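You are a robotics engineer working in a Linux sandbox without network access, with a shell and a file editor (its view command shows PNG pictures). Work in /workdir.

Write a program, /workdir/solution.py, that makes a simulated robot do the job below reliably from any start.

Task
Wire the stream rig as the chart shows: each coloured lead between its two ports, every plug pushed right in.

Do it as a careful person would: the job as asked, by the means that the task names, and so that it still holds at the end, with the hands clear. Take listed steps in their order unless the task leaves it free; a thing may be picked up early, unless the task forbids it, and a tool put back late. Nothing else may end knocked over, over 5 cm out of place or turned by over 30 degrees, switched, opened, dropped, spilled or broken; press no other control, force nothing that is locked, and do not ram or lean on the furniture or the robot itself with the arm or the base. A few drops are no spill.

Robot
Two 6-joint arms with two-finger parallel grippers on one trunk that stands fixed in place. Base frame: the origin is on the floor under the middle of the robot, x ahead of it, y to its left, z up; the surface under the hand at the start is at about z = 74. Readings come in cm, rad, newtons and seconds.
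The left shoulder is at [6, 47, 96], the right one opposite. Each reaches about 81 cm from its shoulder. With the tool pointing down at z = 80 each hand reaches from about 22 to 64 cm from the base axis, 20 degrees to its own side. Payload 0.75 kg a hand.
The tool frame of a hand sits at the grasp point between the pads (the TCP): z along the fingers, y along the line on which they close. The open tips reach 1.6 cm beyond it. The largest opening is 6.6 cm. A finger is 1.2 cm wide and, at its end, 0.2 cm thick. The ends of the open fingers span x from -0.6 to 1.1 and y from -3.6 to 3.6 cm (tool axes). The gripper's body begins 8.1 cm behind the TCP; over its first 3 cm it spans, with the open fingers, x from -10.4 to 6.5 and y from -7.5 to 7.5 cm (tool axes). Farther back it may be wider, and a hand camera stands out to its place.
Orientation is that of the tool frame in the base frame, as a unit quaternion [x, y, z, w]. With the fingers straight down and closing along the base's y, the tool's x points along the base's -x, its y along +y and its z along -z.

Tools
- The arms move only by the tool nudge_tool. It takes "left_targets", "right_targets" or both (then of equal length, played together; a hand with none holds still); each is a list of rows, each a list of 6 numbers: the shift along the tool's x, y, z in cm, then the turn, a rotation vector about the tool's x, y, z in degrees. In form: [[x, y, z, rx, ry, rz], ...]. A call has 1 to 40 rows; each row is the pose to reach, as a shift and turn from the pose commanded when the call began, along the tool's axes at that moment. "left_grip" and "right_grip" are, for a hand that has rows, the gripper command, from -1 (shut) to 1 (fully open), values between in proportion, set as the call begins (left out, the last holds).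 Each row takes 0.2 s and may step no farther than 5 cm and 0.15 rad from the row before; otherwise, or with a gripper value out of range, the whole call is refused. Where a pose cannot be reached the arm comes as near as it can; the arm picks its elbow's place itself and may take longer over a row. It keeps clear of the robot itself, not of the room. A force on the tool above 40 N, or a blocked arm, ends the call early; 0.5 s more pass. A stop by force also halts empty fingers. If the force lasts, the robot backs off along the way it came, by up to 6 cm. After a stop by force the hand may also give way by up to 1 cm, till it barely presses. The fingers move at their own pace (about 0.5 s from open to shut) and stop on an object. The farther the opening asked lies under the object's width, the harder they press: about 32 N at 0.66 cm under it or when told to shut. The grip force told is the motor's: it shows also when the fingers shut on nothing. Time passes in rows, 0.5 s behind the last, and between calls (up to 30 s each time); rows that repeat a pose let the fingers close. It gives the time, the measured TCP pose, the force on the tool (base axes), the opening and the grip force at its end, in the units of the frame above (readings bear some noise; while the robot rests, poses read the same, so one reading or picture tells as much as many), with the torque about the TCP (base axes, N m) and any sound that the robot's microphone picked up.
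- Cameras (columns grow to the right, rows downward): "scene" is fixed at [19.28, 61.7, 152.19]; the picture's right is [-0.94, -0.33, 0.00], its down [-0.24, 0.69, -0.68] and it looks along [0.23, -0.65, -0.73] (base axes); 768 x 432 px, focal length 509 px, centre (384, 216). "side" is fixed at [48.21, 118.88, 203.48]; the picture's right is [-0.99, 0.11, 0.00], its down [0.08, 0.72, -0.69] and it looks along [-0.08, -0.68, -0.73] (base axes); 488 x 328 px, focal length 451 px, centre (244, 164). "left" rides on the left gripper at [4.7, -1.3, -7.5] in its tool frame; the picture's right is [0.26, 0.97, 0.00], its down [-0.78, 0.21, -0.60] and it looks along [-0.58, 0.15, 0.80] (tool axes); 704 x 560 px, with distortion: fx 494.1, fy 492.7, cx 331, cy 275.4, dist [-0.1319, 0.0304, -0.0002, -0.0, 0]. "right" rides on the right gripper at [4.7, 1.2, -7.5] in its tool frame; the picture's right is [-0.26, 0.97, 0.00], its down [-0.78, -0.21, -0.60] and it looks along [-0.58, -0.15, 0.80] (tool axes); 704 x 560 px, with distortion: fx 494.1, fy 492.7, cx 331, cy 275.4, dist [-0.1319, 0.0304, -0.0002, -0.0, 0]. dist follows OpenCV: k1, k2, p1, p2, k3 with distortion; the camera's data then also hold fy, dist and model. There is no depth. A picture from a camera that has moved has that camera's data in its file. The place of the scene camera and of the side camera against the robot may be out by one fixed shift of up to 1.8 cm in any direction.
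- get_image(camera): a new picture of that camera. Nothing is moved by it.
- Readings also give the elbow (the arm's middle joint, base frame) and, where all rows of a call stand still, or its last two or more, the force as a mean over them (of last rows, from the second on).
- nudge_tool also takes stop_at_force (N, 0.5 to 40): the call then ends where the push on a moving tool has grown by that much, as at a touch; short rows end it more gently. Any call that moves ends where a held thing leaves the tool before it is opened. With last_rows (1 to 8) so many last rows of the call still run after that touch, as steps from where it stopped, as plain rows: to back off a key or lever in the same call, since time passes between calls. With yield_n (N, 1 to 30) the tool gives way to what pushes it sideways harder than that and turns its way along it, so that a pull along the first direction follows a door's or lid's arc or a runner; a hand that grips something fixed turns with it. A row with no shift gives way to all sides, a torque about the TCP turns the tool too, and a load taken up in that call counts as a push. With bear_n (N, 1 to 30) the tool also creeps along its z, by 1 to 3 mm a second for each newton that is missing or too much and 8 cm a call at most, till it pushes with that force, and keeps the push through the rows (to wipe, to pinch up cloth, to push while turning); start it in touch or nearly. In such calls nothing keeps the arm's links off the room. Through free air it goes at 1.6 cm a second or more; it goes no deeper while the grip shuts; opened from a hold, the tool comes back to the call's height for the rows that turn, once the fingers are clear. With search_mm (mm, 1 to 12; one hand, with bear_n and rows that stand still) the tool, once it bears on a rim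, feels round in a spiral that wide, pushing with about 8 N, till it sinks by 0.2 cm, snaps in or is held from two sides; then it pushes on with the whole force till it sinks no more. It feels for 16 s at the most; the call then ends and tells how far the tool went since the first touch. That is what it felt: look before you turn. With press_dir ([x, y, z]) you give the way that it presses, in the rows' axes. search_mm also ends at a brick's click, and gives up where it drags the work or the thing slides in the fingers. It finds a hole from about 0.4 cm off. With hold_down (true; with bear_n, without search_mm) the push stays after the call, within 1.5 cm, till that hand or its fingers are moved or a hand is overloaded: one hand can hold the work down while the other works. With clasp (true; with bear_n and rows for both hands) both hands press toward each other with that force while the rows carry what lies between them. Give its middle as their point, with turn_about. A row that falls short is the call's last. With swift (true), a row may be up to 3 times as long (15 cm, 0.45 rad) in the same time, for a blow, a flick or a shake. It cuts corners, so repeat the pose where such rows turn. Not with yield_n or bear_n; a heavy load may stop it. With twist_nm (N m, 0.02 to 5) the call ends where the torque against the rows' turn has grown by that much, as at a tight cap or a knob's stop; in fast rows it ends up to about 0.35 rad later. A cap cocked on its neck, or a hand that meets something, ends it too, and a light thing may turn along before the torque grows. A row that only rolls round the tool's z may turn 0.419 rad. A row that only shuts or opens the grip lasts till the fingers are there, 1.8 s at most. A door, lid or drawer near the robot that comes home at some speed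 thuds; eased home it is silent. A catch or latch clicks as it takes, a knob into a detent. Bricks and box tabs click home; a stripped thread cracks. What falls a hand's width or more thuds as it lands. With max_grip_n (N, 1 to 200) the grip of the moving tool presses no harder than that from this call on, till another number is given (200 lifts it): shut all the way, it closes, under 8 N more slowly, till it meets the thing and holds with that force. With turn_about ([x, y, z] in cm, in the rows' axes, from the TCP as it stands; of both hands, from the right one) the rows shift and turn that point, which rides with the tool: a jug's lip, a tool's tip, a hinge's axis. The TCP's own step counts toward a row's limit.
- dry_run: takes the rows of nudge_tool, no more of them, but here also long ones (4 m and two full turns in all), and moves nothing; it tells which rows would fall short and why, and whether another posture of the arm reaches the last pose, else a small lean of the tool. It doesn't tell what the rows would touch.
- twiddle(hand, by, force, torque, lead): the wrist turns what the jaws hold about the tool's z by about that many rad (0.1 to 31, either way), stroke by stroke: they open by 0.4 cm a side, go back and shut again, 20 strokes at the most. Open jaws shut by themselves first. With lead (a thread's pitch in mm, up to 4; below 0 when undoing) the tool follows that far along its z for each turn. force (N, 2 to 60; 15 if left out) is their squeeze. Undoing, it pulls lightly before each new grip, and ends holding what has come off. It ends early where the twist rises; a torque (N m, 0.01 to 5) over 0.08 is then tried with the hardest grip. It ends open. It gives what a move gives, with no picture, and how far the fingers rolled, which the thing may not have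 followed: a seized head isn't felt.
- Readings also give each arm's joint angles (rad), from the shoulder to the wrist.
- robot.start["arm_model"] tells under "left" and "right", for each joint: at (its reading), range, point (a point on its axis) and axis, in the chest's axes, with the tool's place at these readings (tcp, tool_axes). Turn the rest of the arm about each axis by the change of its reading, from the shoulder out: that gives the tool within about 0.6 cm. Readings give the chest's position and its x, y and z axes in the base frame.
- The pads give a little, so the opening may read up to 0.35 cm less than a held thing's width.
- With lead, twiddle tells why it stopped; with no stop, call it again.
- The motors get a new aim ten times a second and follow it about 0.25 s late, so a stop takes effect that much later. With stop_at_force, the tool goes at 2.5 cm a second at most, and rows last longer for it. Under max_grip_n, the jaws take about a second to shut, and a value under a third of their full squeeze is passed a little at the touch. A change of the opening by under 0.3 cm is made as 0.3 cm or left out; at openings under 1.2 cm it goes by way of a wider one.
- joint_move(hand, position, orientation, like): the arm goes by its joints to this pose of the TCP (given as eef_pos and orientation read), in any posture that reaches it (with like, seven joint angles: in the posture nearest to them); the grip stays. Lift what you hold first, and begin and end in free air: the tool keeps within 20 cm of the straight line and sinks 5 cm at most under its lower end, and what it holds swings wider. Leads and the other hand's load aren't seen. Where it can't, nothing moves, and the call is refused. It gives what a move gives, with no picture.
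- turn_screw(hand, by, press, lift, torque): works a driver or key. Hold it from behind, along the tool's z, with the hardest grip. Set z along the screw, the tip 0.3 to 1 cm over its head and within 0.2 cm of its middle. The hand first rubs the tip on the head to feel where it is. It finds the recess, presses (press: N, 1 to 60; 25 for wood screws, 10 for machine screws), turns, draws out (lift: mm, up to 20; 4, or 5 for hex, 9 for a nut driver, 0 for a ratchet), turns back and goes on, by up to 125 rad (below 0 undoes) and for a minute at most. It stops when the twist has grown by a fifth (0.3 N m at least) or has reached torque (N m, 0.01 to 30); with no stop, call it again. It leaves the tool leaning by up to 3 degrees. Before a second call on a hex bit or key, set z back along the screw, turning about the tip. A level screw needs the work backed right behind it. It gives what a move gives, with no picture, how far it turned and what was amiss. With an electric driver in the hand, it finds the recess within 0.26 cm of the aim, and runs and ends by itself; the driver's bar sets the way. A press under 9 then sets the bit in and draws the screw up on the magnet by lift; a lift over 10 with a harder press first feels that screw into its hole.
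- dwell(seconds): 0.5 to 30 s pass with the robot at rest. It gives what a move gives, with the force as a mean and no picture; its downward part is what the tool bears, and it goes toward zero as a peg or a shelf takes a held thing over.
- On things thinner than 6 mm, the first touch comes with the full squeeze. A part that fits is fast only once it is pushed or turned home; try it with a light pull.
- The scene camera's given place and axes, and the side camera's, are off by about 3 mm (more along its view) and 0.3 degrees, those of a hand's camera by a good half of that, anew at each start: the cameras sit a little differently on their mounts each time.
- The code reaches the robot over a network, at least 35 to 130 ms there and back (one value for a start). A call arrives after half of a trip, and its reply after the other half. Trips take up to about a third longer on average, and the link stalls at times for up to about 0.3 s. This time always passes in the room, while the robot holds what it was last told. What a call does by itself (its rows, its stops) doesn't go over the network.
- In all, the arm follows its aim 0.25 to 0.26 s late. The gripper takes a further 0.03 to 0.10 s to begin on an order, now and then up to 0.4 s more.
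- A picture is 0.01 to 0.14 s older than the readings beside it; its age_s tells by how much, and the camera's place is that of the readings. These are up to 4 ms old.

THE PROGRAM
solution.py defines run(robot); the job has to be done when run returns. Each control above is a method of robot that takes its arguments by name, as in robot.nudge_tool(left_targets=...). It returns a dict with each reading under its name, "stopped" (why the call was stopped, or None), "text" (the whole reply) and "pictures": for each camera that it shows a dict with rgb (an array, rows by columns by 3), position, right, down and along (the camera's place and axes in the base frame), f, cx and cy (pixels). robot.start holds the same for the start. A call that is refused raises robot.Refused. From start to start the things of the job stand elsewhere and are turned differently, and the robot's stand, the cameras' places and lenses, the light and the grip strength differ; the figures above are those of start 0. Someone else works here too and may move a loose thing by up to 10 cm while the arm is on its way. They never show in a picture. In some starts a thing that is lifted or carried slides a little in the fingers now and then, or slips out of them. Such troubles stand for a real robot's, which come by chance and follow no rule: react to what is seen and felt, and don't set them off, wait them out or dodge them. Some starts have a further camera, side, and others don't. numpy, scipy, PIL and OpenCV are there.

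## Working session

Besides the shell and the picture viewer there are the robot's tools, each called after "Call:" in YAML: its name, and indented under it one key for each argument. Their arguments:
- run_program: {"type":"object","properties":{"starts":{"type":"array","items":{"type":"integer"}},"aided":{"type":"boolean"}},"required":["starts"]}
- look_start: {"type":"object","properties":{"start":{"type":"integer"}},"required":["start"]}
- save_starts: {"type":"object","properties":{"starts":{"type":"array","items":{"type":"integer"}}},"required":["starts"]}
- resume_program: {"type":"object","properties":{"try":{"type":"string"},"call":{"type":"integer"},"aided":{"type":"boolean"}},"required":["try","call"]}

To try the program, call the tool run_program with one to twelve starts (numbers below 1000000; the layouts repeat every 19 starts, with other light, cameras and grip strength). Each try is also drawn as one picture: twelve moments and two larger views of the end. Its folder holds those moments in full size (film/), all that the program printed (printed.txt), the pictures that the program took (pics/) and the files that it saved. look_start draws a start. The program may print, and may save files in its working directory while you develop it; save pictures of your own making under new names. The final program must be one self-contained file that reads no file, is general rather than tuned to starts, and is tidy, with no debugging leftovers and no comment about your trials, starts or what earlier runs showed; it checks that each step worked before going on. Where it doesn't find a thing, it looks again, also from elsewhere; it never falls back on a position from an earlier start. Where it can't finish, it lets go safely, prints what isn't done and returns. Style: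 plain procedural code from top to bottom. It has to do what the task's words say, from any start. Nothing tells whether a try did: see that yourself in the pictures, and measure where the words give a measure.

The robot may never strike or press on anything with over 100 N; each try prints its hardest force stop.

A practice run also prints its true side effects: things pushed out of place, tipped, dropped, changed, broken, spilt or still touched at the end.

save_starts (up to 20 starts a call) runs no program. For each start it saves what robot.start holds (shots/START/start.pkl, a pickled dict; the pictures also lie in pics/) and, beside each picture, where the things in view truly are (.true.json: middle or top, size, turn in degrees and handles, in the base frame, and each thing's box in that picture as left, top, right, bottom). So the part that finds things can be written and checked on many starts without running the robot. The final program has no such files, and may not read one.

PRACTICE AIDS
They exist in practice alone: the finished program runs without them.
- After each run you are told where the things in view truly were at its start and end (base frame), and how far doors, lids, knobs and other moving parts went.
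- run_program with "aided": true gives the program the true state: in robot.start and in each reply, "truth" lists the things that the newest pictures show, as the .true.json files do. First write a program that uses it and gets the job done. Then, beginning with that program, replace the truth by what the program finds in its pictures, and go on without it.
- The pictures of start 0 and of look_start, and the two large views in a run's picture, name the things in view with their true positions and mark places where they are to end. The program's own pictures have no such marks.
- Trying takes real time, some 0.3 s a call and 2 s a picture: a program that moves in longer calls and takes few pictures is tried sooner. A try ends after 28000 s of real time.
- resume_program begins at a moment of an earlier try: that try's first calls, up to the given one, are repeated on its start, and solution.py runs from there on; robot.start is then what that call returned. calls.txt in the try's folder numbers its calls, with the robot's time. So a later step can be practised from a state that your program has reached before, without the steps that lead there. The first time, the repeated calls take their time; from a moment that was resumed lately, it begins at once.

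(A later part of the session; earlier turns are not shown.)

```bash
cd /workdir && cat src/2_arm.py src/3_plug.py
```

```text
# ---- The arms and their errors ----

HANDS = ("left", "right")
SIDE = {"left": 1, "right": -1}
JOINTS = [0, 1, 3, 4, 5, 6]
DOWN = np.diag([-1.0, 1.0, -1.0])
# Where the search for the rig begins, in the base frame.
RIG_GUESS = np.array([52.0, 0, 74.0])
# The spreads of the 28 errors: the rig's place and turn, then for each arm its joints' offsets and its camera's slip.
PRIOR = np.r_[8, 10, 0.05, 0.05, np.tile([0.03, 0.015, 0.015, 0.06, 0.05, 0.06] + [0.2] * 3 + [0.004] * 3, 2)]
# What these errors leave unexplained in a camera's pose.
JITTER = np.diag([0.04] * 3 + [0.0012] * 3) ** 2


def attitude(tilt, yaw=0.0):
    """The hand's orientation: fingers down, then swung forward by tilt and turned about the vertical by yaw."""
    return turn([0, 0, yaw]) @ turn([0, -tilt, 0]) @ DOWN


def load_arm(start, hand):
    model, chest = start["arm_model"][hand], frame(np.transpose(start["chest axes"]), start["chest position"])
    axes = np.array(model["axis"])[JOINTS] @ chest[:3, :3].T
    return {"at": np.array(model["at"])[JOINTS], "range": np.array(model["range"])[JOINTS],
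            "points": apply(chest, np.array(model["point"])[JOINTS]),
            "axes": axes / np.linalg.norm(axes, axis=1)[:, None],
            "tool": chest @ frame(Rotation.from_matrix(np.transpose(model["tool_axes"])).as_matrix(), model["tcp"])}


def forward(arm, angles):
    """The tool's pose (base frame) at these joint angles, the joints' places, and the tool's motion for each joint."""
    pose, points, axes = np.eye(4), [], []
    for point, axis, rotation in zip(arm["points"], arm["axes"], turn(arm["axes"] * (angles - arm["at"])[:, None])):
        points.append(apply(pose, point))
        axes.append(pose[:3, :3] @ axis)
        pose = pose @ frame(rotation, point - rotation @ point)
    pose = pose @ arm["tool"]
    return pose, np.array(points), np.vstack([np.cross(axes, pose[:3, 3] - np.array(points)).T, np.transpose(axes)])


def solve(arm, goal, angles):
    """The joint angles that bring the tool to the goal (base frame), or None."""
    for _ in range(40):
        pose, _, motion = forward(arm, angles)
        miss = step_between(pose, goal)
        if np.abs(miss * [1, 1, 1, 20, 20, 20]).max() < 0.003:
            return angles
        change = np.linalg.solve(motion, miss)
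        angles = np.clip(angles + change * min(1, 0.4 / np.abs(change).max()), *arm["range"].T)
    return None


def part(hand):
    """Which of the errors are this arm's."""
    return slice(4, 16) if hand == "left" else slice(16, 28)


def rig_pose(job):
    return frame(turn([0, 0, job.errors[3]]), RIG_GUESS + job.errors[:3])


def read_pose(job, hand):
    return frame(Rotation.from_quat(job.reading[f"{hand}_orientation"]).as_matrix(), job.reading[f"{hand}_eef_pos"])


def angles_of(job, hand):
    """The joints' readings, refined by the tool's read pose."""
    angles = np.array(job.reading[f"{hand}_joint angles"])[JOINTS]
    finer = solve(job.arms[hand], read_pose(job, hand), angles)
    return angles if finer is None or abs(finer - angles).max() > 0.1 else finer


def tool_pose(job, hand):
    """Where the hand truly is."""
    return inverse(rig_pose(job)) @ forward(job.arms[hand], angles_of(job, hand) + job.errors[part(hand)][:6])[0]


def mount(job, hand):
    slip = job.errors[part(hand)][6:]
    return MOUNT[hand] @ frame(turn(slip[3:]), slip[:3])


def expected_camera(job, hand, angles, carried):
    """The camera's pose and its slopes against the errors; carried is its read pose on the tool."""
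    to_rig, own = inverse(rig_pose(job)), job.errors[part(hand)]
    tool, points, motion = forward(job.arms[hand], angles + own[:6])
    camera = to_rig @ tool @ carried @ frame(turn(own[9:]), own[6:9])
    axes, slopes = to_rig[:3, :3] @ motion[3:], np.zeros((6, len(PRIOR)))
    slopes[:3, :3], slopes[:, 3] = -to_rig[:3, :3], [camera[1, 3], -camera[0, 3], 0, 0, 0, -1]
    sweep = np.cross(axes.T, camera[:3, 3] - apply(to_rig, points)).T
    slopes[:, part(hand)] = np.c_[np.vstack([sweep, axes]), np.kron(np.eye(2), camera[:3, :3])]
    return camera, slopes


def calibrate(job, rounds):
    """Fits the errors to all sightings of the rig so far."""
    for _ in range(rounds):
        stiffness, pull = np.diag(PRIOR ** -2.0), -job.errors / PRIOR ** 2
        for hand, angles, carried, camera, weight in job.sightings:
            expected, slopes = expected_camera(job, hand, angles, carried)
            miss = step_between(expected, camera)
            weight = weight / (1 + miss @ weight @ miss / 60) if len(job.sightings) > 8 else weight
            stiffness, pull = stiffness + slopes.T @ weight @ slopes, pull + slopes.T @ weight @ miss
        job.doubt = np.linalg.inv(stiffness)
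        job.errors = job.errors + job.doubt @ pull


def study(job, hand, picture):
    """Finds where a hand's picture was taken from, and learns the arm's errors from it."""
    view, angles = develop(picture, hand, job.reading[f"{hand}_width"]), angles_of(job, hand)
    carried = inverse(forward(job.arms[hand], angles)[0]) @ view["read"]
    guess, slopes = expected_camera(job, hand, angles, carried)
    spread = slopes @ job.doubt @ slopes.T + JITTER
    vague = np.sqrt(np.trace(spread[:3, :3])) / 20 + np.sqrt(np.trace(spread[3:, 3:]))
    if vague < 0.02:
        camera, evidence, misses = locate(view, guess, 4 * spread, guess, (10, 4))
    else:
        twists = (0, -0.06, 0.06, -0.12, 0.12) if vague > 0.06 else (0,)
        reach = int(np.clip(vague * 900, 40, 240)) // 5 * 5
        options = [rough_camera(view, guess @ frame(turn([0, 0, twist])), reach) for twist in twists]
        rough, _ = max(options, key=lambda option: option[1])
        camera, evidence, misses = locate(view, guess, 4 * spread, rough, (20, 10, 4))
    marks = (misses < 1).sum()
    if marks < (3 if vague < 0.02 else 15) or marks <= 0.6 * len(misses):
        return view | {"camera": guess}
    job.sightings.append((hand, angles, carried, camera, evidence @ np.linalg.inv(np.eye(6) + JITTER @ evidence)))
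    calibrate(job, 4 if vague > 0.02 else 1)
    return view | {"camera": camera}


def look(job, hand):
    return study(job, hand, job.robot.get_image(camera=hand)["pictures"][hand])


# ---- Which poses a hand can hold ----

TRUNK_X = 17.5
# Corners of one half of the gripper's body and camera, in the tool's frame.
HAND_BODY = np.array([[-10.6, 2.5, -8.1], [-10.6, 2.5, -14], [-3.5, 7.5, -8.1], [3.5, 7.5, -8.1], [6.5, 3, -8.1],
                      [5, 3, -6.8], [4, 4, -20]])


def posture(job, hand, goal, seed=None):
    """The true joint angles at which the hand is at the goal (None out of reach), and how far the arm is stretched."""
    arm, goal = job.arms[hand], rig_pose(job) @ goal
    wrist = apply(goal, [0, 0, -20]) - arm["points"][1]
    stretch = np.linalg.norm(wrist)
    if stretch > 60.3:
        return None, stretch
    if seed is None:
        bearing = np.arctan2(abs(wrist[1]), wrist[0])
        seed = np.array([bearing, 0.3, 1.8, 0, 1.0, bearing])
        pose, _, motion = forward(arm, seed)
        seed[5] += motion[3:, 5] @ step_between(pose, goal)[3:]
    return solve(arm, goal, seed), stretch


def hand_points(opening):
    shares = np.linspace(0, 1, 9)[:, None]
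    finger = np.vstack([FINGER[a] + shares * (FINGER[b] - FINGER[a]) for a, b in ((1, 0), (1, 5), (2, 4))])
    half = np.vstack([finger + [0, opening / 2, 0], HAND_BODY])
    return np.vstack([half, half * [1, -1, 1]])


def clearance(goal, opening):
    """The least gap between the hand and the rig, the wall or (leaving out the fingers) the table."""
    points = apply(goal, hand_points(opening))
    to_boxes = np.max([-points[:, 0], points[:, 2] - TOP_Z, abs(points[:, 1]) - RIG_WIDTH / 2 - 2], 0)
    return min(to_boxes.min(), WALL_X - 0.5 - points[:, 0].max(), points[hand_points(0)[:, 2] < -6.5, 2].min() - 0.8)


def cramped(job, goal):
    """Whether the hand, down at the table at this pose, would meet the robot's own body."""
    return apply(rig_pose(job) @ goal, hand_points(0))[:, 0].min() < TRUNK_X


def strain(job, hand, goal, opening):
    """A cost for holding this pose: infinite if it can't be held, high near the arm's limits."""
    if clearance(goal, opening) < 0.25:
        return np.inf
    angles, stretch = posture(job, hand, goal)
    if angles is None or stretch > 59.9 or angles[4] < 0.22 or abs(angles[3]) > 2.2 or abs(angles[5]) > 2.85:
        return np.inf
    return max(0, stretch - 56) ** 2 / 4 + 12 * max(0, 0.55 - angles[4])


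# ---- Moving ----

TRAVEL_Z, WIDE_OPEN = 9.5, 6.6
# How far friction holds each joint behind its command, and how stiff it is (N cm / rad).
PLAY = np.array([3.2, 12.5, 6.5, 2, 2.5, 2.5]) / 1000
STIFFNESS = np.array([80, 350, 300, 50, 120, 50]) * 100


def nudge(job, hand, rows, opening=None, **options):
    """One call of the robot's tool; gives why it was stopped, or None."""
    if opening is not None:
        options[f"{hand}_grip"] = float(np.clip(2 * opening / WIDE_OPEN - 1, -1, 1))
    try:
        job.reading = job.robot.nudge_tool(**{f"{hand}_targets": rows}, **options)
    except job.robot.Refused as refusal:
        raise Amiss(str(refusal))
    if job.reading["stopped"]:
        job.lag[hand] = np.zeros(6)
    return job.reading["stopped"]


def grip(job, hand, opening):
    nudge(job, hand, [[0.0] * 6], opening)
    return job.reading[f"{hand}_width"]


def drive(job, hand, aim, pace, opening=None):
    """Moves the joints' command to these angles, along a straight line of the tool, by pace cm a row."""
    arm = job.arms[hand]
    move = inverse(forward(arm, angles_of(job, hand) + job.lag[hand])[0]) @ forward(arm, aim)[0]
    shift, spin = move[:3, 3], Rotation.from_matrix(move[:3, :3]).as_rotvec()
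    count = int(min(40, max(1, np.ceil(np.linalg.norm(shift) / pace), np.ceil(np.linalg.norm(spin) / 0.12))))
    rows = [(np.r_[shift, np.degrees(spin)] * k / count).tolist() for k in range(1, count + 1)]
    return nudge(job, hand, rows, opening)


def angles_for(job, hand, goal):
    """The joint readings at which the hand is at the goal, on the way from where it is."""
    offsets, start = job.errors[part(hand)][:6], tool_pose(job, hand)
    angles, way = angles_of(job, hand) + offsets, step_between(start, goal)
    for share in np.linspace(0, 1, 2 + int(np.abs(way / [12, 12, 12, 0.4, 0.4, 0.4]).max()))[1:]:
        angles, _ = posture(job, hand, shifted(start, share * way), angles)
        if angles is None:
            raise Amiss(f"the {hand} hand can't reach {goal[:3, 3].round(1)}")
    return angles - offsets


def go(job, hand, goal, pace=3.0, opening=None):
    """One straight move to the goal, with each joint aimed beyond it by the lag that its friction causes."""
    angles = angles_for(job, hand, goal)
    change = angles - angles_of(job, hand)
    lag = np.where(abs(change) > 0.2 * PLAY, np.sign(change) * PLAY, np.clip(job.lag[hand], -PLAY, PLAY))
    stop = drive(job, hand, angles + lag, pace, opening)
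    if stop:
        raise Amiss(stop)
    job.lag[hand] = lag


def press(job, hand, goal, point, force, lag):
    """Aims the soft joints so that, with the hand at the goal, this point of the tool pushes straight at the rig."""
    angles = angles_for(job, hand, goal)
    tool, _, motion = forward(job.arms[hand], angles)
    push = rig_pose(job)[:3, 0] * force
    aim = angles + lag + motion.T @ np.r_[push, np.cross(tool[:3, :3] @ point, push)] / STIFFNESS
    if not drive(job, hand, aim, 0.35):
        job.lag[hand] = aim - angles_of(job, hand)


def creep(job, hand, goal, lag, senses, gain):
    """A short step in which each joint keeps its sense; gives the lag anew, as the joints that moved have shown it."""
    before = angles_of(job, hand)
    press(job, hand, goal, np.zeros(3), 0, lag)
    return lag + gain * ((angles_of(job, hand) - before) * senses > 0.0008) * (job.lag[hand] - lag)


def settle(job, hand, goal, tolerance, tries, pace, opening=None):
    """Moves to the goal and corrects till the hand is within the tolerance; gives the distance that is left."""
    for _ in range(tries):
        go(job, hand, goal, pace, opening)
        left, opening = np.linalg.norm(tool_pose(job, hand)[:3, 3] - goal[:3, 3]), None
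        if left < tolerance:
            break
    return left


def swing(job, hand, goal, pace=3.0, opening=None):
    """A move through free air; a wide turn goes by way of the posture that lies halfway."""
    here, there = tool_pose(job, hand), posture(job, hand, goal)[0]
    if there is not None:
        now = angles_of(job, hand) + job.errors[part(hand)][:6]
        if abs(there - now).max() > 1.8:
            halfway = inverse(rig_pose(job)) @ forward(job.arms[hand], (now + there) / 2)[0]
            go(job, hand, frame(halfway[:3, :3], (here + goal)[:3, 3] / 2 + [-2, 0, 2]), pace, opening)
    go(job, hand, goal, pace, opening)


def travel(job, hand, goal, opening=None):
    """Takes the empty hand over the leads to the goal."""
    here = tool_pose(job, hand)
    if here[2, 3] < TRAVEL_Z - 1.5:
        go(job, hand, raised(here, TRAVEL_Z))
    if goal[2, 3] < TRAVEL_Z - 1.5:
        swing(job, hand, raised(goal, TRAVEL_Z), 4.0, opening)
    swing(job, hand, goal, 4.0, opening)


def park(job, hand):
    """Takes the hand up out of the other's way, to where its camera looks straight down on its half of the table."""
    side = SIDE[hand]
    goal = frame(np.diag([-side, side, -1.0]), [-13.2, 20 * side, 51]) @ inverse(MOUNT[hand])
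    if np.linalg.norm(tool_pose(job, hand)[:3, 3] - goal[:3, 3]) > 4:
        travel(job, hand, goal, WIDE_OPEN)


def take_turn(job, hand):
    """Parks the other hand."""
    park(job, HANDS[hand == "left"])
# ---- Seeing plugs ----

HUES = {"red": 3, "orange": 25, "yellow": 48, "green": 133, "blue": 220, "purple": 271, "black": None}
# The body's size, the radius of its edges and the length of the tip that goes into the port.
PLUGS = {"LAN": dict(long=2.58, wide=1.51, tall=1.41, edge=0.2, tip=1.15),
         "USB": dict(long=2.97, wide=1.68, tall=1.12, edge=0.17, tip=0.92),
         "VIDEO": dict(long=2.97, wide=2.08, tall=1.2, edge=0.19, tip=0.92),
         "JACK": dict(long=3.18, wide=1.5, tall=1.5, edge=0.1, tip=3.0)}
BOOT, LEAD_SPAN = 0.9, 35.0


def ring(x, radius):
    return [(x, radius * np.cos(a), radius * np.sin(a)) for a in np.arange(32) * np.pi / 16]


def plug_parts(kind):
    """Point clouds of a plug's body and boot; the origin is the body's front and x runs along the tip."""
    size = PLUGS[kind]
    edge, back = size["edge"], -size["long"]
    ends, wide, tall = (-edge, back + edge), size["wide"] / 2 - edge, size["tall"] / 2 - edge
    if kind == "JACK":
        core = np.vstack([ring(x, wide) for x in ends])
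    else:
        core = np.array(list(itertools.product(ends, (-wide, wide), (-tall, tall))))
    ball = np.vstack([ring(np.sin(a), np.cos(a)) for a in np.linspace(-np.pi / 2, np.pi / 2, 9) * 0.999])
    return core[(core @ ball.T).argmax(0)] + edge * ball, np.vstack([ring(back, 0.41), ring(back - BOOT, 0.28)])


PARTS = {kind: plug_parts(kind) for kind in PLUGS}


def lying(kind, x, y, yaw, on_edge=False):
    """The pose of a plug that lies on the table with its middle at this place."""
    size = PLUGS[kind]
    height = size["wide" if on_edge else "tall"] / 2
    centre = frame(turn([0, 0, yaw]) @ turn([on_edge * np.pi / 2, 0, 0]), [x, y, height])
    return centre @ frame(position=[size["long"] / 2, 0, 0])


def seat(port, out=0.0):
    """The pose of a plug that stands this far out of a port."""
    return frame(position=[-out, PORTS[port]["y"], PORT_Z])


def along(plug, distance):
    return apply(plug["pose"], [distance, 0, 0])


def middle(plug):
    return along(plug, -PLUGS[plug["kind"]]["long"] / 2)


def tail(plug):
    return along(plug, -PLUGS[plug["kind"]]["long"] - BOOT)


def colour_map(hsv, colour):
    """How much of each pixel a thing of this colour covers, from 0 to 1."""
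    hue, saturation, value = hsv
    if colour == "black":
        amount = np.log(0.68 / np.clip(value, 0.27, 0.68)) * (saturation < 0.4)
        solid, floor = (value < 0.56) & (saturation < 0.3), 0.55
    else:
        off = abs((hue - HUES[colour] + 180) % 360 - 180) / (11 if HUES[colour] < 60 else 22)
        amount = saturation * value * np.clip(2.5 - 1.5 * off, 0, 1)
        solid, floor = (off < 1) & (saturation > 0.4) & (value > 0.2), 0.15
    near = np.ones((7, 7), np.uint8)
    return amount / np.maximum(cv2.dilate(amount, near), floor) * cv2.dilate(np.uint8(solid), near)


def tint(view, blank=None):
    """Adds a map for each lead's colour to the view, taken against a blank surface (the table, if none is marked)."""
    if blank is None:
        x, y, _ = np.moveaxis(plane_points(view["camera"], 2, 0.0), 2, 0)
        blank = (x < -0.5) & (x > -20) & (abs(y) < 43)
    blank = blank & view["free"] & (np.ptp(view["rgb"], axis=2) < 0.3 * view["grey"])
    white = np.median(view["rgb"][blank], 0) if blank.sum() > 2000 else np.full(3, 115.0)
    balanced = np.float32(cv2.GaussianBlur(np.maximum(view["rgb"], 0), (0, 0), 0.8) / white)
    hsv = cv2.split(cv2.cvtColor(balanced, cv2.COLOR_RGB2HSV))
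    covers = {colour: colour_map(hsv, colour) for colour in HUES}
    dark = np.uint8((hsv[2] < 0.34) & (hsv[1] < 0.2))
    return view | covers | {"leads": np.max(list(covers.values()), 0), "dark": dark}


def silhouette(view, plug, scale=1.0):
    mask = np.zeros(SIZE[::-1], np.uint8)
    corners = apply(plug["pose"], np.vstack(PARTS[plug["kind"]]) * [1, scale, scale])
    if ((corners - view["camera"][:3, 3]) @ view["camera"][:3, 2]).min() > 1:
        cv2.fillPoly(mask, [cv2.convexHull(np.int32(project(view["camera"], corners)))], 1)
    return mask > 0


def obstacles(view, plug, colours):
    """Where leads of these colours surely are; the rig, the plug itself and the shadow round it are left out."""
    deep = cv2.dilate(cv2.erode(view["dark"], np.ones((3, 3), np.uint8)), np.ones((9, 9), np.uint8))
    deep &= silhouette(view, plug) | ~silhouette(view, plug, 1.6)
    covers = {colour: view[colour] for colour in HUES} | {"black": view["black"] * deep}
    covers[plug["colour"]] = covers[plug["colour"]] * ~silhouette(view, plug, 1.15)
    found = np.any([covers[colour] > 0.5 for colour in colours], 0)
    found &= plane_points(view["camera"], 2, 0)[..., 0] < -0.7
    return cv2.morphologyEx(np.uint8(found), cv2.MORPH_OPEN, np.ones((5, 5), np.uint8))


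def sample(picture, pixels):
    pixels = np.float32(pixels).reshape(-1, pixels.shape[-2], 2)
    return cv2.remap(np.float32(picture), pixels, None, cv2.INTER_LINEAR)


def outline(parts, eye):
    """Points along the outline of body and boot as an eye at this pose in the plug's frame sees it, and the normals."""
    hulls = []
    for cloud in parts:
        pixels = np.float32(project(eye, cloud))
        order = cv2.convexHull(pixels, returnPoints=False)[:, 0]
        hulls.append((cloud[np.r_[order, order[0]]], pixels[np.r_[order, order[0]]]))
    points, normals = [], []
    for (cloud, pixels), count in zip(hulls, (90, 36)):
        way = np.r_[0, np.cumsum(np.linalg.norm(np.diff(pixels, axis=0), axis=1))]
        stations = (np.arange(count) + 0.5) / count * way[-1]
        sides = np.diff(pixels, axis=0)[np.searchsorted(way, stations) - 1]
        normal = sides[:, ::-1] * [1, -1] / np.linalg.norm(sides, axis=1)[:, None]
        spots = np.transpose([np.interp(stations, way, column) for column in cloud.T])
        probes = project(eye, spots) + 2.5 * normal
        clear = [all(cv2.pointPolygonTest(other, tuple(probe), True) < -1 for _, other in hulls) for probe in probes]
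        points.append(spots[clear])
        normals.append(normal[clear])
    return np.vstack(points), np.vstack(normals)


def find_edges(view, cover, pixels, normals, reach):
    """How far out along each normal the colour ends, how sharply, and whether the fingers leave that place in sight."""
    steps = np.arange(-reach - 3, reach + 4)
    lines = pixels[:, None] + normals[:, None] * steps[:, None]
    profile, free = sample(cover, lines), sample(view["clear"], lines) > 0.99
    windows = np.lib.stride_tricks.sliding_window_view
    drops = windows(profile, 7, 1) @ np.array([1, 1, 1, 0, -1, -1, -1]) / 3 * windows(free, 7, 1).all(2)
    best = (drops * (1 - 0.3 * abs(steps[3:-3]) / reach))[:, 1:-1].argmax(1) + 1
    a, b, c = (drops[np.arange(len(best)), best + k] for k in (-1, 0, 1))
    fine = np.clip((a - c) / np.minimum(2 * (a - 2 * b + c), -1e-6), -0.5, 0.5)
    return best - reach + fine, b, free[:, reach:reach + 7].all(1)


def fit_plug(view, colour, kind, guess, spread, reaches):
    """Lays a plug's outline on its coloured patch; gives the plug with the shares of the outline seen and matched."""
    stiffness, pose, cover, camera = np.linalg.inv(spread), guess, view[colour], view["camera"]
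    for reach in reaches:
        points, normals = outline(PARTS[kind], inverse(pose) @ camera)
        pixels = project(camera, apply(pose, points))
        offsets, sharpness, seen = find_edges(view, cover, pixels, normals, reach)
        edges = pixels + normals * offsets[:, None]
        for tolerance in (reach, reach / 2, reach / 3):
            spots = apply(pose, points)
            now = project(camera, spots)
            misses = ((edges - now) * normals).sum(1)
            outward = ((project(camera, spots + 1e-4 * np.eye(3)[:, None]) - now) * normals).sum(2).T / 1e-4
            slopes = np.c_[outward, np.cross(spots - pose[:3, 3], outward)]
            weights = seen * (sharpness > 0.35) / (1 + (misses / tolerance) ** 2) ** 2 / 2.0 ** 2
            pull = slopes.T @ (weights * misses) - stiffness @ step_between(guess, pose)
            pose = shifted(pose, np.linalg.solve(slopes.T @ (slopes * weights[:, None]) + stiffness, pull))
    matched = seen & (sharpness > 0.35) & (abs(misses) < 1.8)
    rim = pixels - 1.5 * normals
    seen &= matched | (sample(view["leads"], rim)[0] < sample(cover, rim)[0] + 0.5)
    match = matched.sum() / max(seen.sum(), 1)
    return {"colour": colour, "kind": kind, "pose": pose, "match": match, "seen": seen.mean()}


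def fit_lying(view, colour, kind, x, y, yaw, on_edge=False):
    """Fits a plug that lies about this middle; its worth also counts a cable behind it and none before it."""
    long, axes = PLUGS[kind]["long"], np.kron(np.eye(2), turn([0, 0, yaw]))
    guess, spread = lying(kind, x, y, yaw, on_edge), axes @ np.diag([1.0, 1.0, 0.1, 0.05, 0.05, 0.3]) ** 2 @ axes.T
    near = np.linalg.norm(guess[:3, 3] - view["camera"][:3, 3]) < 30
    fit = fit_plug(view, colour, kind, guess, spread, (14, 8, 5, 4) if near else (7, 4, 4))
    stations = np.r_[1.2, 1.4, 1.6, -long - np.array([0.6, 1.0, 1.4]), -long / 2 + np.array([-1, 0, 1])]
    spots = np.array([along(fit, station) for station in stations])
    covered = sample(view[colour], project(view["camera"], spots)) * (spots[:, 0] < -1)
    before, behind, body = covered.reshape(3, 3).mean(1)
    worth = fit["match"] * min(1, fit["seen"] / 0.7) + 0.2 * (behind - before + body - 2) - 0.08 * on_edge
    return fit | {"worth": worth}


def plug_pattern(kind, yaw):
    """A filter, on cells of 0.2 cm, that answers to a plug and its boot with bare table round them."""
    long, wide = PLUGS[kind]["long"] / 2, PLUGS[kind]["wide"] / 2
    u, v = np.meshgrid(*[np.arange(-20, 21) * 0.2] * 2, indexing="ij")
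    ahead, across = u * np.cos(yaw) + v * np.sin(yaw), abs(v * np.cos(yaw) - u * np.sin(yaw))
    beyond = np.maximum(abs(ahead) - long, across - wide)
    rear = (ahead < 0) & (ahead > -long - 1.8)
    body, boot = beyond < 0, rear & (across < 0.3) & (beyond > 0)
    around = (beyond > 0.3) & (beyond < 1) & ~(rear & (across < 0.6))
    return np.float32(0.8 * body / body.sum() + 0.2 * boot / boot.sum() - around / around.sum())


def find_plugs(view, colour, kind):
    """The patches of this colour in the view that may be plugs lying on the table."""
    x, y = np.meshgrid(np.arange(-32, 3, 0.2), np.arange(-50, 50, 0.2), indexing="ij")
    pixels = project(view["camera"], np.dstack([x, y, np.full(x.shape, PLUGS[kind]["tall"] / 2)]))
    top = sample(np.clip(2 * view[colour] - 0.2, 0, 1) * view["clear"], pixels) * (x < 0) * (x > -29) * (abs(y) < 46)
    rows, columns = np.nonzero(cv2.blur(top, (7, 7)) > 0.5)
    if not len(rows):
        return []
    area = np.s_[max(0, rows.min() - 25):rows.max() + 25, max(0, columns.min() - 25):columns.max() + 25]
    x, y, top = x[area], y[area], top[area]
    yaws = np.arange(24) * np.pi / 12
    scores = [cv2.filter2D(top, -1, plug_pattern(kind, yaw), borderType=cv2.BORDER_CONSTANT) for yaw in yaws]
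    best, found = np.max(scores, 0), []
    for _ in range(5):
        spot = np.unravel_index(best.argmax(), best.shape)
        if best[spot] < 0.5:
            break
        yaw, fits = yaws[np.argmax([score[spot] for score in scores])], []
        for flip, on_edge in ((0, False), (np.pi, False), (0, True), (np.pi, True))[:2 if kind == "JACK" else 4]:
            if all(fit["worth"] < 0.88 for fit in fits):
                fits.append(fit_lying(view, colour, kind, x[spot], y[spot], yaw + flip, on_edge))
        found.append(max(fits, key=lambda fit: fit["worth"]))
        best[np.hypot(x - x[spot], y - y[spot]) < 1.9] = 0
    return found


def best_plugs(fits, count):
    """The worthiest of these fits that can be different plugs of one lead."""
    kept = []
    for fit in sorted(fits, key=lambda fit: -fit["worth"]):
        spans = [np.linalg.norm((middle(fit) - middle(other))[:2]) for other in kept]
        if fit["worth"] > 0.5 and all(1.3 < span < LEAD_SPAN for span in spans):
            kept.append(fit)
    return kept[:count]
```

```bash
cd /workdir && cat src/4_table.py src/5_plan.py
```

```text
# ---- How the leads lie on the table ----

CELL, TABLE_EDGE, TABLE_END = 0.2, -27.5, 44.0
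# The cells of the table's map, at the height of a cable.
TABLE = np.stack(np.meshgrid(np.arange(-38, 0, CELL), np.arange(-50, 50, CELL), 0.45, indexing="ij"), -1)[:, :, 0]
# How well a lead counts as showing where the picture can't tell.
HALF_SHOWN = 0.54


def overhang(point):
    """How far a point lies beyond the table's near edge or its ends."""
    return max(TABLE_EDGE - point[0], abs(point[1]) - TABLE_END)


def cell_of(points):
    cells = np.int32(np.round((np.asarray(points)[..., :2] - TABLE[0, 0, :2]) / CELL))
    return tuple(np.moveaxis(np.clip(cells, 0, np.array(TABLE.shape[:2]) - 1), -1, 0))


def map_table(views):
    """For each colour, how much of each cell it covers in the nearest view; and which cells were in sight."""
    covers, nearest = dict.fromkeys(HUES, 0), np.inf
    for view in views:
        pixels, distance = project(view["camera"], TABLE), np.linalg.norm(TABLE - view["camera"][:3, 3], axis=2)
        better = (sample(view["free"], pixels) > 0.99) & (TABLE[..., 0] > TABLE_EDGE) & (distance < nearest)
        covers = {colour: np.where(better, sample(view[colour], pixels), covers[colour]) for colour in HUES}
        nearest = np.where(better, distance, nearest)
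    return covers, np.isfinite(nearest)


def course(line, k, reach=3):
    """The way that a line runs at this point."""
    return np.arctan2(*(line[k + reach] - line[k - reach])[::-1])


def trace(toll, start, yaw, end=None):
    """The smooth line of a cable's length, in steps of 0.5 cm, that costs least toll; to the end, if that is known."""
    bends = np.array([0, -0.07, 0.07, -0.2, 0.2, -0.42, 0.42])
    lines, courses, costs, best = start[None, None], np.array([yaw]), np.zeros(1), (np.inf, None)
    for count in range(1, 72):
        parents, courses = np.repeat(np.arange(len(costs)), len(bends)), (courses[:, None] + bends).ravel()
        points = lines[parents, -1] + 0.5 * np.c_[np.cos(courses), np.sin(courses)]
        costs = (costs[:, None] + 2 * bends ** 2).ravel() + toll[cell_of(points)]
        rest = 0 * points if end is None else end - points
        left, veer = np.linalg.norm(rest, axis=1), abs(wrapped(np.arctan2(*rest.T[::-1]) - courses))
        order = np.argsort(costs + np.maximum(0, left + veer * np.minimum(left / 4, 2) - (33 - count / 2)))
        keys = np.int64(np.c_[points / 0.25, courses / 0.2] + 500) @ [1, 1000, 1000000]
        keep = order[np.sort(np.unique(keys[order], return_index=True)[1])[:700]]
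        lines = np.concatenate([lines[parents[keep]], points[keep, None]], 1)
        courses, costs = courses[keep], costs[keep]
        totals = costs + 4 * left[keep] + 0.5 * max(0, 54 - count)
        if totals.min() < best[0] and count >= (58 if end is None else 40):
            best = (totals.min(), lines[totals.argmin()])
    return best[1]


def rooted(views, plug):
    """Adds the place on the table's map at which the plug's cable starts."""
    eye, end = views[int(middle(plug)[1] < 0)]["camera"][:3, 3], tail(plug)
    return plug | {"root": (eye + (end - eye) * (eye[2] - 0.45) / (eye[2] - end[2]))[:2]}


def cable_from(covers, seen, plug, end=None):
    """The line of the cable that starts at this plug, in steps of one cell."""
    toll = np.where(seen, 0.6 * (1 - covers[plug["colour"]]) + 1.4 * (1 - np.max(list(covers.values()), 0)), 0.4)
    cable = trace(toll, plug["root"], heading(plug["pose"]) + np.pi, end)
    stations = np.arange(0, len(cable) - 1, CELL / 0.5)
    return np.transpose([np.interp(stations, np.arange(len(cable)), column) for column in cable.T])


def lost_mate(covers, seen, plug):
    """A stand-in for the plug that was not found at the other end of this one's cable."""
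    cable = cable_from(covers, seen, plug)
    end = frame(turn([0, 0, course(cable, len(cable) - 4)]), [*cable[-1], 0.6])
    pose = end @ frame(position=[PLUGS[plug["kind"]]["long"] + BOOT, 0, 0])
    return plug | {"pose": pose, "root": cable[-1], "lost": True}


def follow_lead(covers, seen, plugs):
    """A lead's line from tip to tip, in steps of one cell, and how surely it is uppermost at each point."""
    colour, size = plugs[0]["colour"], PLUGS[plugs[0]["kind"]]
    if "lost" in plugs[0]:
        cable = cable_from(covers, seen, plugs[1])[::-1]
    else:
        cable = cable_from(covers, seen, plugs[0], plugs[1]["root"])
    stations = np.arange(size["tip"], -size["long"] - BOOT, -CELL)
    first, second = (np.array([along(plug, station) - tail(plug) for station in stations])[:, :2] + plug["root"]
                     for plug in plugs)
    line = np.vstack([first, cable, second[::-1]])
    bare = np.r_[stations > -0.4, np.zeros(len(cable), bool), stations[::-1] > -0.4]
    across = line + np.gradient(line, axis=0)[:, ::-1] * [1, -1] * np.array([-0.7, 0, 0.7])[:, None, None]
    shown = sample(covers[colour], (across - TABLE[0, 0, :2])[..., ::-1] / CELL).max(0)
    shown = np.where(seen[cell_of(line)] & ~bare, shown, HALF_SHOWN)
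    shown = cv2.erode(np.float32(shown), np.ones((3, 1), np.uint8)).ravel()
    return line, np.full(len(line), HALF_SHOWN) if colour == "black" else shown


def meetings(a, b):
    """The numbers of the steps, along each of two lines, at which they cross."""
    a_step, b_step, between = np.diff(a, axis=0)[:, None], np.diff(b, axis=0)[None], b[None, :-1] - a[:-1, None]
    area, on_a, on_b = (u[..., 0] * v[..., 1] - u[..., 1] * v[..., 0] + 1e-12
                        for u, v in ((a_step, b_step), (between, b_step), (between, a_step)))
    return np.argwhere((abs(on_a / area - 0.5) < 0.5) & (abs(on_b / area - 0.5) < 0.5))


def crossings(first, second):
    """For each place where two leads cross: its number along the first, and how much better the first shows there."""
    (a, a_shown), (b, b_shown) = first, second
    return [(i, a_shown[i:i + 2].min() - b_shown[j:j + 2].min()) for i, j in meetings(a, b)]


def finger_zone(plug, reach):
    """Points beside a plug's body where the fingertips go, by side, distance from the body and place along it."""
    size = PLUGS[plug["kind"]]
    stations = np.linspace(-0.9, 0.5, 5) - size["long"] / 2
    side, out, ahead = np.meshgrid([1, -1], size["wide"] / 2 + reach, stations, indexing="ij")
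    level = frame(turn([0, 0, heading(plug["pose"])]), [*plug["pose"][:2, 3], 0.45])
    return apply(level, np.stack([ahead, side * out, 0 * out], -1))


def describe_table(covers, seen, plugs):
    """The colour maps, each lead's line, which lead lies under which and where, and which lead crowds each plug."""
    leads = [follow_lead(covers, seen, plugs[k:k + 2]) for k in range(0, len(plugs), 2)]
    under, passes = np.zeros((len(leads),) * 2, bool), [[] for _ in leads]
    for a, b in itertools.permutations(range(len(leads)), 2):
        found = crossings(leads[a], leads[b])
        passes[a] += [(k, margin, b) for k, margin in found]
        under[a, b] = sum(margin for _, margin in found) < 0 or any(margin < -0.15 for _, margin in found)
    crowded = np.zeros((len(plugs), len(leads)))
    for k, plug in enumerate(plugs):
        zone = np.vstack([finger_zone(plug, np.array([0.1, 0.4, 0.7])).reshape(-1, 3), middle(plug)])
        for lead, (line, _) in enumerate(leads):
            thick = abs(np.arange(len(line)) - len(line) / 2) > 80
            gaps = np.linalg.norm(line[:, None] - zone[:, :2], axis=2).min(1) - 0.5 * thick
            crowded[k, lead] = np.clip(1.5 - 2 * gaps.min(), 0, 1) * (lead != k // 2)
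    lines = {plug["colour"]: line for plug, (line, _) in zip(plugs[::2], leads)}
    return SimpleNamespace(plugs=plugs, covers=covers, lines=lines, under=under, passes=passes, crowded=crowded)
# ---- Planning the order of work ----
# A beam search over rough states of the table. A set of states is a dict of arrays with one row for each state.
# Plugs 2k and 2k + 1 belong to lead k, the one for the port farther left first.

# A carried lead is laid with its bend at APEX_X and its plugs at LAID_X, LAID_SPAN apart, about one of PLACES in y.
APEX_X, LAID_X, LAID_SPAN = -26.0, -10.0, 7.0
PLACES = np.arange(-33, 33.1, 1.5)
# How far a plug can go from its mate before it drags that along, and how far one hand can take it.
DRAG_SPAN, HAND_SPAN = 16.5, 45.0
BEAM = 500


def shoulder(job, hand):
    return apply(inverse(rig_pose(job)), job.arms[hand]["points"][1])


def nearest_pinch(job):
    """The least x at which a cable that runs across the table is easily pinched."""
    return max(TABLE_EDGE, TRUNK_X + 7 - rig_pose(job)[0, 3])


def stretching(stretch):
    return np.where(stretch < 59, np.maximum(0, stretch - 55) ** 2 / 12, 12)


def reach_costs(job, x, y, yaw=0.0):
    """A rough cost for holding a plug at these places, for each hand and lean (the last axis)."""
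    costs = []
    for hand, (back, awkward) in itertools.product(HANDS, ((5.5, 0), (9.5, 0.05), (14, 0.3))):
        base = shoulder(job, hand)
        costs.append(awkward + stretching(np.hypot(x - back * np.cos(yaw) - base[0], y - back * np.sin(yaw) - base[1])))
    return np.stack(costs, -1)


def lift_costs(job, y):
    """A rough cost for holding a whole lead up over these places, for each hand (the last axis)."""
    base = np.transpose([shoulder(job, hand) for hand in HANDS])
    aside = abs(y[:, None] - base[1]) - 14
    return stretching(np.sqrt((APEX_X + 12 - base[0]) ** 2 + aside ** 2 + (36 - base[2]) ** 2))


def hemmed(state, facts, x, y):
    """How badly the seated plugs and the cables that hang from them hem in a plug that lies at this place."""
    near, sag = np.clip((x + 8) / 3, 0, 1)[:, None], np.clip((x + 4) / 6, -1.3, 0)[:, None] ** 2
    spans = facts.homes - facts.homes[facts.mates]
    cables = facts.homes - facts.ends * sag * spans ** 2 / 120 * state["seated"][:, facts.mates]
    close = np.clip(1 - abs(y[:, None] - cables) / (2.8 + 2.7 * near), 0, 1)
    return ((1.5 + 4.5 * near) * close * state["seated"]).sum(1)


def overlap(first, second):
    return np.maximum(0, np.minimum(first[..., 1], second[..., 1]) - np.maximum(first[..., 0], second[..., 0]))


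def unfinished(state):
    return ~(state["seated"][:, ::2] & state["seated"][:, 1::2])


def unbegun(state):
    return ~(state["seated"][:, ::2] | state["seated"][:, 1::2])


def half_done(state):
    return state["seated"][:, ::2] ^ state["seated"][:, 1::2]


def pulling(span, outward):
    """The cost of seating a lead's first plug, by how far it then is from its mate and how far it moves away."""
    return 0.14 * np.maximum(0, span - DRAG_SPAN) + 0.3 * (span > DRAG_SPAN) + 0.8 * np.clip(-outward - 1, 0, 10)


def sprung(x, span):
    """The angle to which its cable turns a plug that lies at this x, this far to the side of its seated mate."""
    return np.clip(0.037 * span - 0.066 * x - 0.29, 0, 1.2)


def outlook(state, facts):
    """A rough cost of what lies ahead: leads that are out of place, that are covered or that lie in others' way."""
    y, waiting = state["y"], unbegun(state)
    pulls = pulling((facts.homes - y[:, facts.mates]) * facts.ends, (facts.homes - y) * facts.ends)
    astray = np.minimum(np.minimum(pulls[:, ::2], pulls[:, 1::2]), 1.2) + 2 * (abs(y - facts.homes)[:, ::2] > HAND_SPAN)
    pairs = waiting[..., None] & waiting[:, None] & ~np.eye(waiting.shape[1], dtype=bool)
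    in_way = np.minimum(overlap(state["extent"][:, :, None], facts.beds) / 3, 1) * pairs
    mutual = np.minimum(in_way, in_way.swapaxes(1, 2))
    return ((astray + 0.5 * state["under"].any(2)) * waiting + 0.4 * mutual.sum(2) + 0.3 * in_way.max(2)).sum(1)


def branch(states, allowed):
    """A copy of a state for each move that is allowed in it, the copies' row numbers, and the moves."""
    parent, *move = np.nonzero(allowed)
    return {key: values[parent] for key, values in states.items()}, np.arange(len(parent)), *move


def lay(state, lead, extent, move):
    """Notes a move that leaves a lead uppermost across this extent in y; gives its overlap with unfinished leads."""
    rows = np.arange(len(lead))
    covered = overlap(extent[:, None], state["extent"])
    covered[rows, lead] = 0
    state["extent"][rows, lead], state["moved"][rows, lead] = extent, True
    state["under"][rows, lead], state["under"][rows, :, lead] = False, covered > 1.8
    state["moves"][rows, (state["moves"][..., 0] < 0).argmax(1)] = move
    return covered * unfinished(state)


def seatings(job, facts, states):
    """All states that seating one more plug leads to; a loose mate is drawn along."""
    state, rows, plug = branch(states, ~states["seated"])
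    x, y, yaw = state["x"], state["y"], state["yaw"]
    lead, mate, end, home = plug // 2, plug ^ 1, facts.ends[plug], facts.homes[plug]
    first, fresh = ~state["seated"][rows, mate], ~state["moved"][rows, lead]
    span, outward = (home - y[rows, mate]) * end, (home - y[rows, plug]) * end
    reach = reach_costs(job, x[rows, plug], y[rows, plug], yaw[rows, plug]) + facts.at_port[plug]
    state["cost"] += (np.minimum(reach.min(1), facts.at_port[plug].min(1) + 2)
                      + hemmed(state, facts, x[rows, plug], y[rows, plug])
                      + first * (pulling(span, outward) + half_done(state).sum(1))
                      + fresh * (facts.awkward[plug] + (facts.crowded[plug] * ~state["moved"]).sum(1))
                      + (state["under"][rows, lead] * (0.7 + 3 * unfinished(state))).sum(1))
    slack, skew = np.clip(15 - span, 0, 12), np.clip(-end * yaw[rows, mate], -0.7, 0.7)
    rest = 14.6 - slack * (1 - 0.25 * skew + 0.026 * (x[rows, plug] + outward))
    ahead = np.minimum(3.75 + 0.58 * (x[rows, mate] - rest), -2.5)
    for values, new in ((x, ahead), (y, home - end * rest), (yaw, -end * sprung(ahead, rest))):
        values[rows, mate] = np.where(first, new, values[rows, mate])
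    y[rows, plug], state["seated"][rows, plug] = home, True
    before, after = state["extent"][rows, lead], np.sort(np.c_[home, y[rows, mate]], 1) + [-1.5, 1.5]
    passed = np.c_[np.minimum(before, after)[:, 0], np.maximum(before, after)[:, 1]]
    swept = overlap(passed[:, None], state["extent"]) * unfinished(state)
    swept[rows, lead] = 0
    covered = lay(state, lead, after, np.c_[plug, np.full(len(plug), np.nan)])
    state["cost"] += (0.6 * np.minimum(covered, 4) + 0.12 * first[:, None] * np.minimum(swept, 8)).sum(1)
    return state | {"total": state["cost"] + outlook(state, facts)}


def carryings(job, facts, states):
    """All states that carrying one whole lead to another place leads to."""
    free = unbegun(states) & (~half_done(states).any(1) | ~states["moved"].any(1))[:, None]
    state, rows, lead, place = branch(states, free[..., None].repeat(len(PLACES), 2))
    plugs, goal, fresh = 2 * lead[:, None] + [0, 1], PLACES[place], ~state["moved"][rows, lead]
    sides = goal[:, None] + [LAID_SPAN / 2, -LAID_SPAN / 2]
    reach = lift_costs(job, state["y"][rows[:, None], plugs].mean(1)) + facts.at_place[place]
    state["cost"] += (1 + reach.min(1) + np.where(fresh, facts.tiresome[lead], facts.again)
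                      + sum(hemmed(state, facts, np.full(len(lead), LAID_X), side) for side in sides.T) / 2
                      + (state["under"][rows, lead] * (2 + 4 * unfinished(state))).sum(1))
    for key, new in (("x", LAID_X), ("y", sides), ("yaw", 0)):
        state[key][rows[:, None], plugs] = new
    covered = lay(state, lead, sides[:, ::-1] + [-1.2, 1.2], np.c_[2 * lead, goal])
    state["cost"] += np.minimum(0.3 * covered, 1.2).sum(1)
    return state | {"total": state["cost"] + outlook(state, facts)}


def best_states(groups, count):
    """The cheapest of these states, leaving out those that are nearly alike."""
    states = {key: np.concatenate([group[key] for group in groups]) for key in groups[0]}
    order = np.argsort(states["total"])
    traits = np.c_[(states["y"][:, ::2] / 4).round(), states["seated"], states["moved"]][order]
    keys = (traits @ np.sin(np.arange(traits.shape[1]) + 1)).round(6)
    keep = order[np.sort(np.unique(keys, return_index=True)[1])[:count]]
    return {key: values[keep] for key, values in states.items()}


def gather_facts(job, table):
    """What holds in every state: where each plug belongs, and what makes a plug or a lead hard to take as it lies."""
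    plugs, mates = table.plugs, np.arange(len(table.plugs)) ^ 1
    homes = np.float32([PORTS[plug["port"]]["y"] for plug in plugs])
    lost = np.array(["lost" in plug for plug in plugs])
    awkward = [1.2 * job.misses[plug["port"]] + 0.6 * job.offers[plug["port"]] + 2 * (abs(plug["pose"][2, 2]) < 0.5)
               + 4 * (abs(heading(plug["pose"])) > 1.75) for plug in plugs]
    tiresome = [0.5 * job.carries[colour] + np.clip(nearest_pinch(job) - line[len(line) // 2, 0], 0, 2)
                for colour, line in table.lines.items()]
    return SimpleNamespace(homes=homes, mates=mates, ends=np.resize(np.int8([1, -1]), len(plugs)),
                           beds=homes.reshape(-1, 2)[:, ::-1] + np.float32([-1.5, 1.5]), crowded=table.crowded,
                           at_port=reach_costs(job, -1.4, homes), at_place=lift_costs(job, PLACES),
                           awkward=awkward + 4 * (lost | lost[mates]), tiresome=np.array(tiresome),
                           again=0.3 + max(0, nearest_pinch(job) - APEX_X) / 2)


def plan(job, table):
    """The moves that wire the rig: (plug, None) seats a plug, and (plug, y) carries its lead to y."""
    plugs, facts = table.plugs, gather_facts(job, table)
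    x, y, _ = np.float32([[middle(plug) for plug in plugs]]).transpose(2, 0, 1)
    extents = [(line[:, 1].min() - 0.6, line[:, 1].max() + 0.6) for line in table.lines.values()]
    states = {"x": x, "y": y, "yaw": np.float32([[heading(plug["pose"]) for plug in plugs]]),
              "seated": np.array([[plug["port"] in job.gaps for plug in plugs]]), "extent": np.float32([extents]),
              "moved": np.zeros((1, len(extents)), bool), "under": table.under[None],
              "cost": np.zeros(1), "moves": np.full((1, 5 * len(plugs), 2), -1, np.float32)}
    while not states["seated"].all():
        wired = [seatings(job, facts, states)]
        for _ in range(4):
            states = best_states([carryings(job, facts, states)], BEAM // 3)
            wired.append(seatings(job, facts, states))
        states = best_states(wired, BEAM)
    return [(plugs[int(plug)], None if np.isnan(y) else y) for plug, y in states["moves"][0] if plug >= 0]


def knots(job, table):
    """For each pair of unfinished leads, whether each lies under the other, directly or by way of other such leads."""
    loose = np.array([plug["port"] not in job.gaps for plug in table.plugs]).reshape(-1, 2).any(1)
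    below = table.under & np.outer(loose, loose)
    for lead in range(len(loose)):
        below = below | np.outer(below[:, lead], below[lead])
    return below & below.T & ~np.eye(len(loose), dtype=bool)


def unhookings(job, table):
    """Moves that undo a crossing of knotted leads: an uppermost end is swung about where it is first held down.

    Gives their costs, the plugs' numbers and the places (x, y, yaw) for the plugs, cheapest first.
    """
    knotted, lines, moves = knots(job, table), list(table.lines.values()), []
    for number, plug in enumerate(table.plugs):
        lead, size, port = number // 2, PLUGS[plug["kind"]], plug["port"]
        line, passes = lines[lead], table.passes[lead]
        if number % 2:
            line, passes = line[::-1], [(len(line) - 2 - k, margin, other) for k, margin, other in passes]
        held = min((k for k, margin, _ in passes if margin < 0), default=0)
        undone = sum(k < held and knotted[lead, other] for k, _, other in passes)
        if port in job.gaps or "lost" in plug or not undone or not 30 < held < len(line) - 25:
            continue
        pivot = max(held - 8, (held + 1 + max(k for k, _, _ in passes if k < held)) // 2)
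        others = [line[pivot + 5:] if other == lead else lines[other] for other in range(len(lines))]
        bodies = [along(other, -back) for other in table.plugs if other is not plug for back in (0, 1.3, 2.6)]
        things = np.vstack([np.c_[other, np.full(len(other), 0.25)] for other in others]
                           + [[x, y, 0.9] for x, y, _ in bodies])
        for yaw, more in itertools.product(np.arange(-1.5, 1.51, 0.04), (0, -1.5, 1.5, 3)):
            way = np.array([np.cos(yaw), np.sin(yaw)])
            tip = line[pivot] + (pivot * CELL + more) * way
            leg, place = np.linspace(tip, line[pivot], pivot), np.r_[tip - (size["tip"] + size["long"] / 2) * way, yaw]
            made = np.array([len(meetings(leg[[0, -1]], other)) for other in others])
            on_table = tip[0] < -1.2 and place[0] > TABLE_EDGE + 4 and abs(place[1]) < 41
            if made @ knotted[lead] < undone and not made[lead] and on_table and np.linalg.norm(tip - line[0]) < 22:
                gap = (np.linalg.norm(leg[:22, None] - things[:, :2], axis=2) - things[:, 2]).min() - size["wide"] / 2
                bend = wrapped(yaw - course(line, pivot) - np.pi)
                cost = (0.7 * (made.sum() - undone) + 1.5 * max(0, 1.2 - gap) + 0.8 * bend ** 2 + 0.15 * abs(more)
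                        + 0.3 * abs(yaw) + table.crowded[number].sum() + 1.2 * job.misses[port]
                        + 0.5 * job.unhooked[port])
                moves.append((cost, number, tuple(place)))
    return sorted(moves)
```

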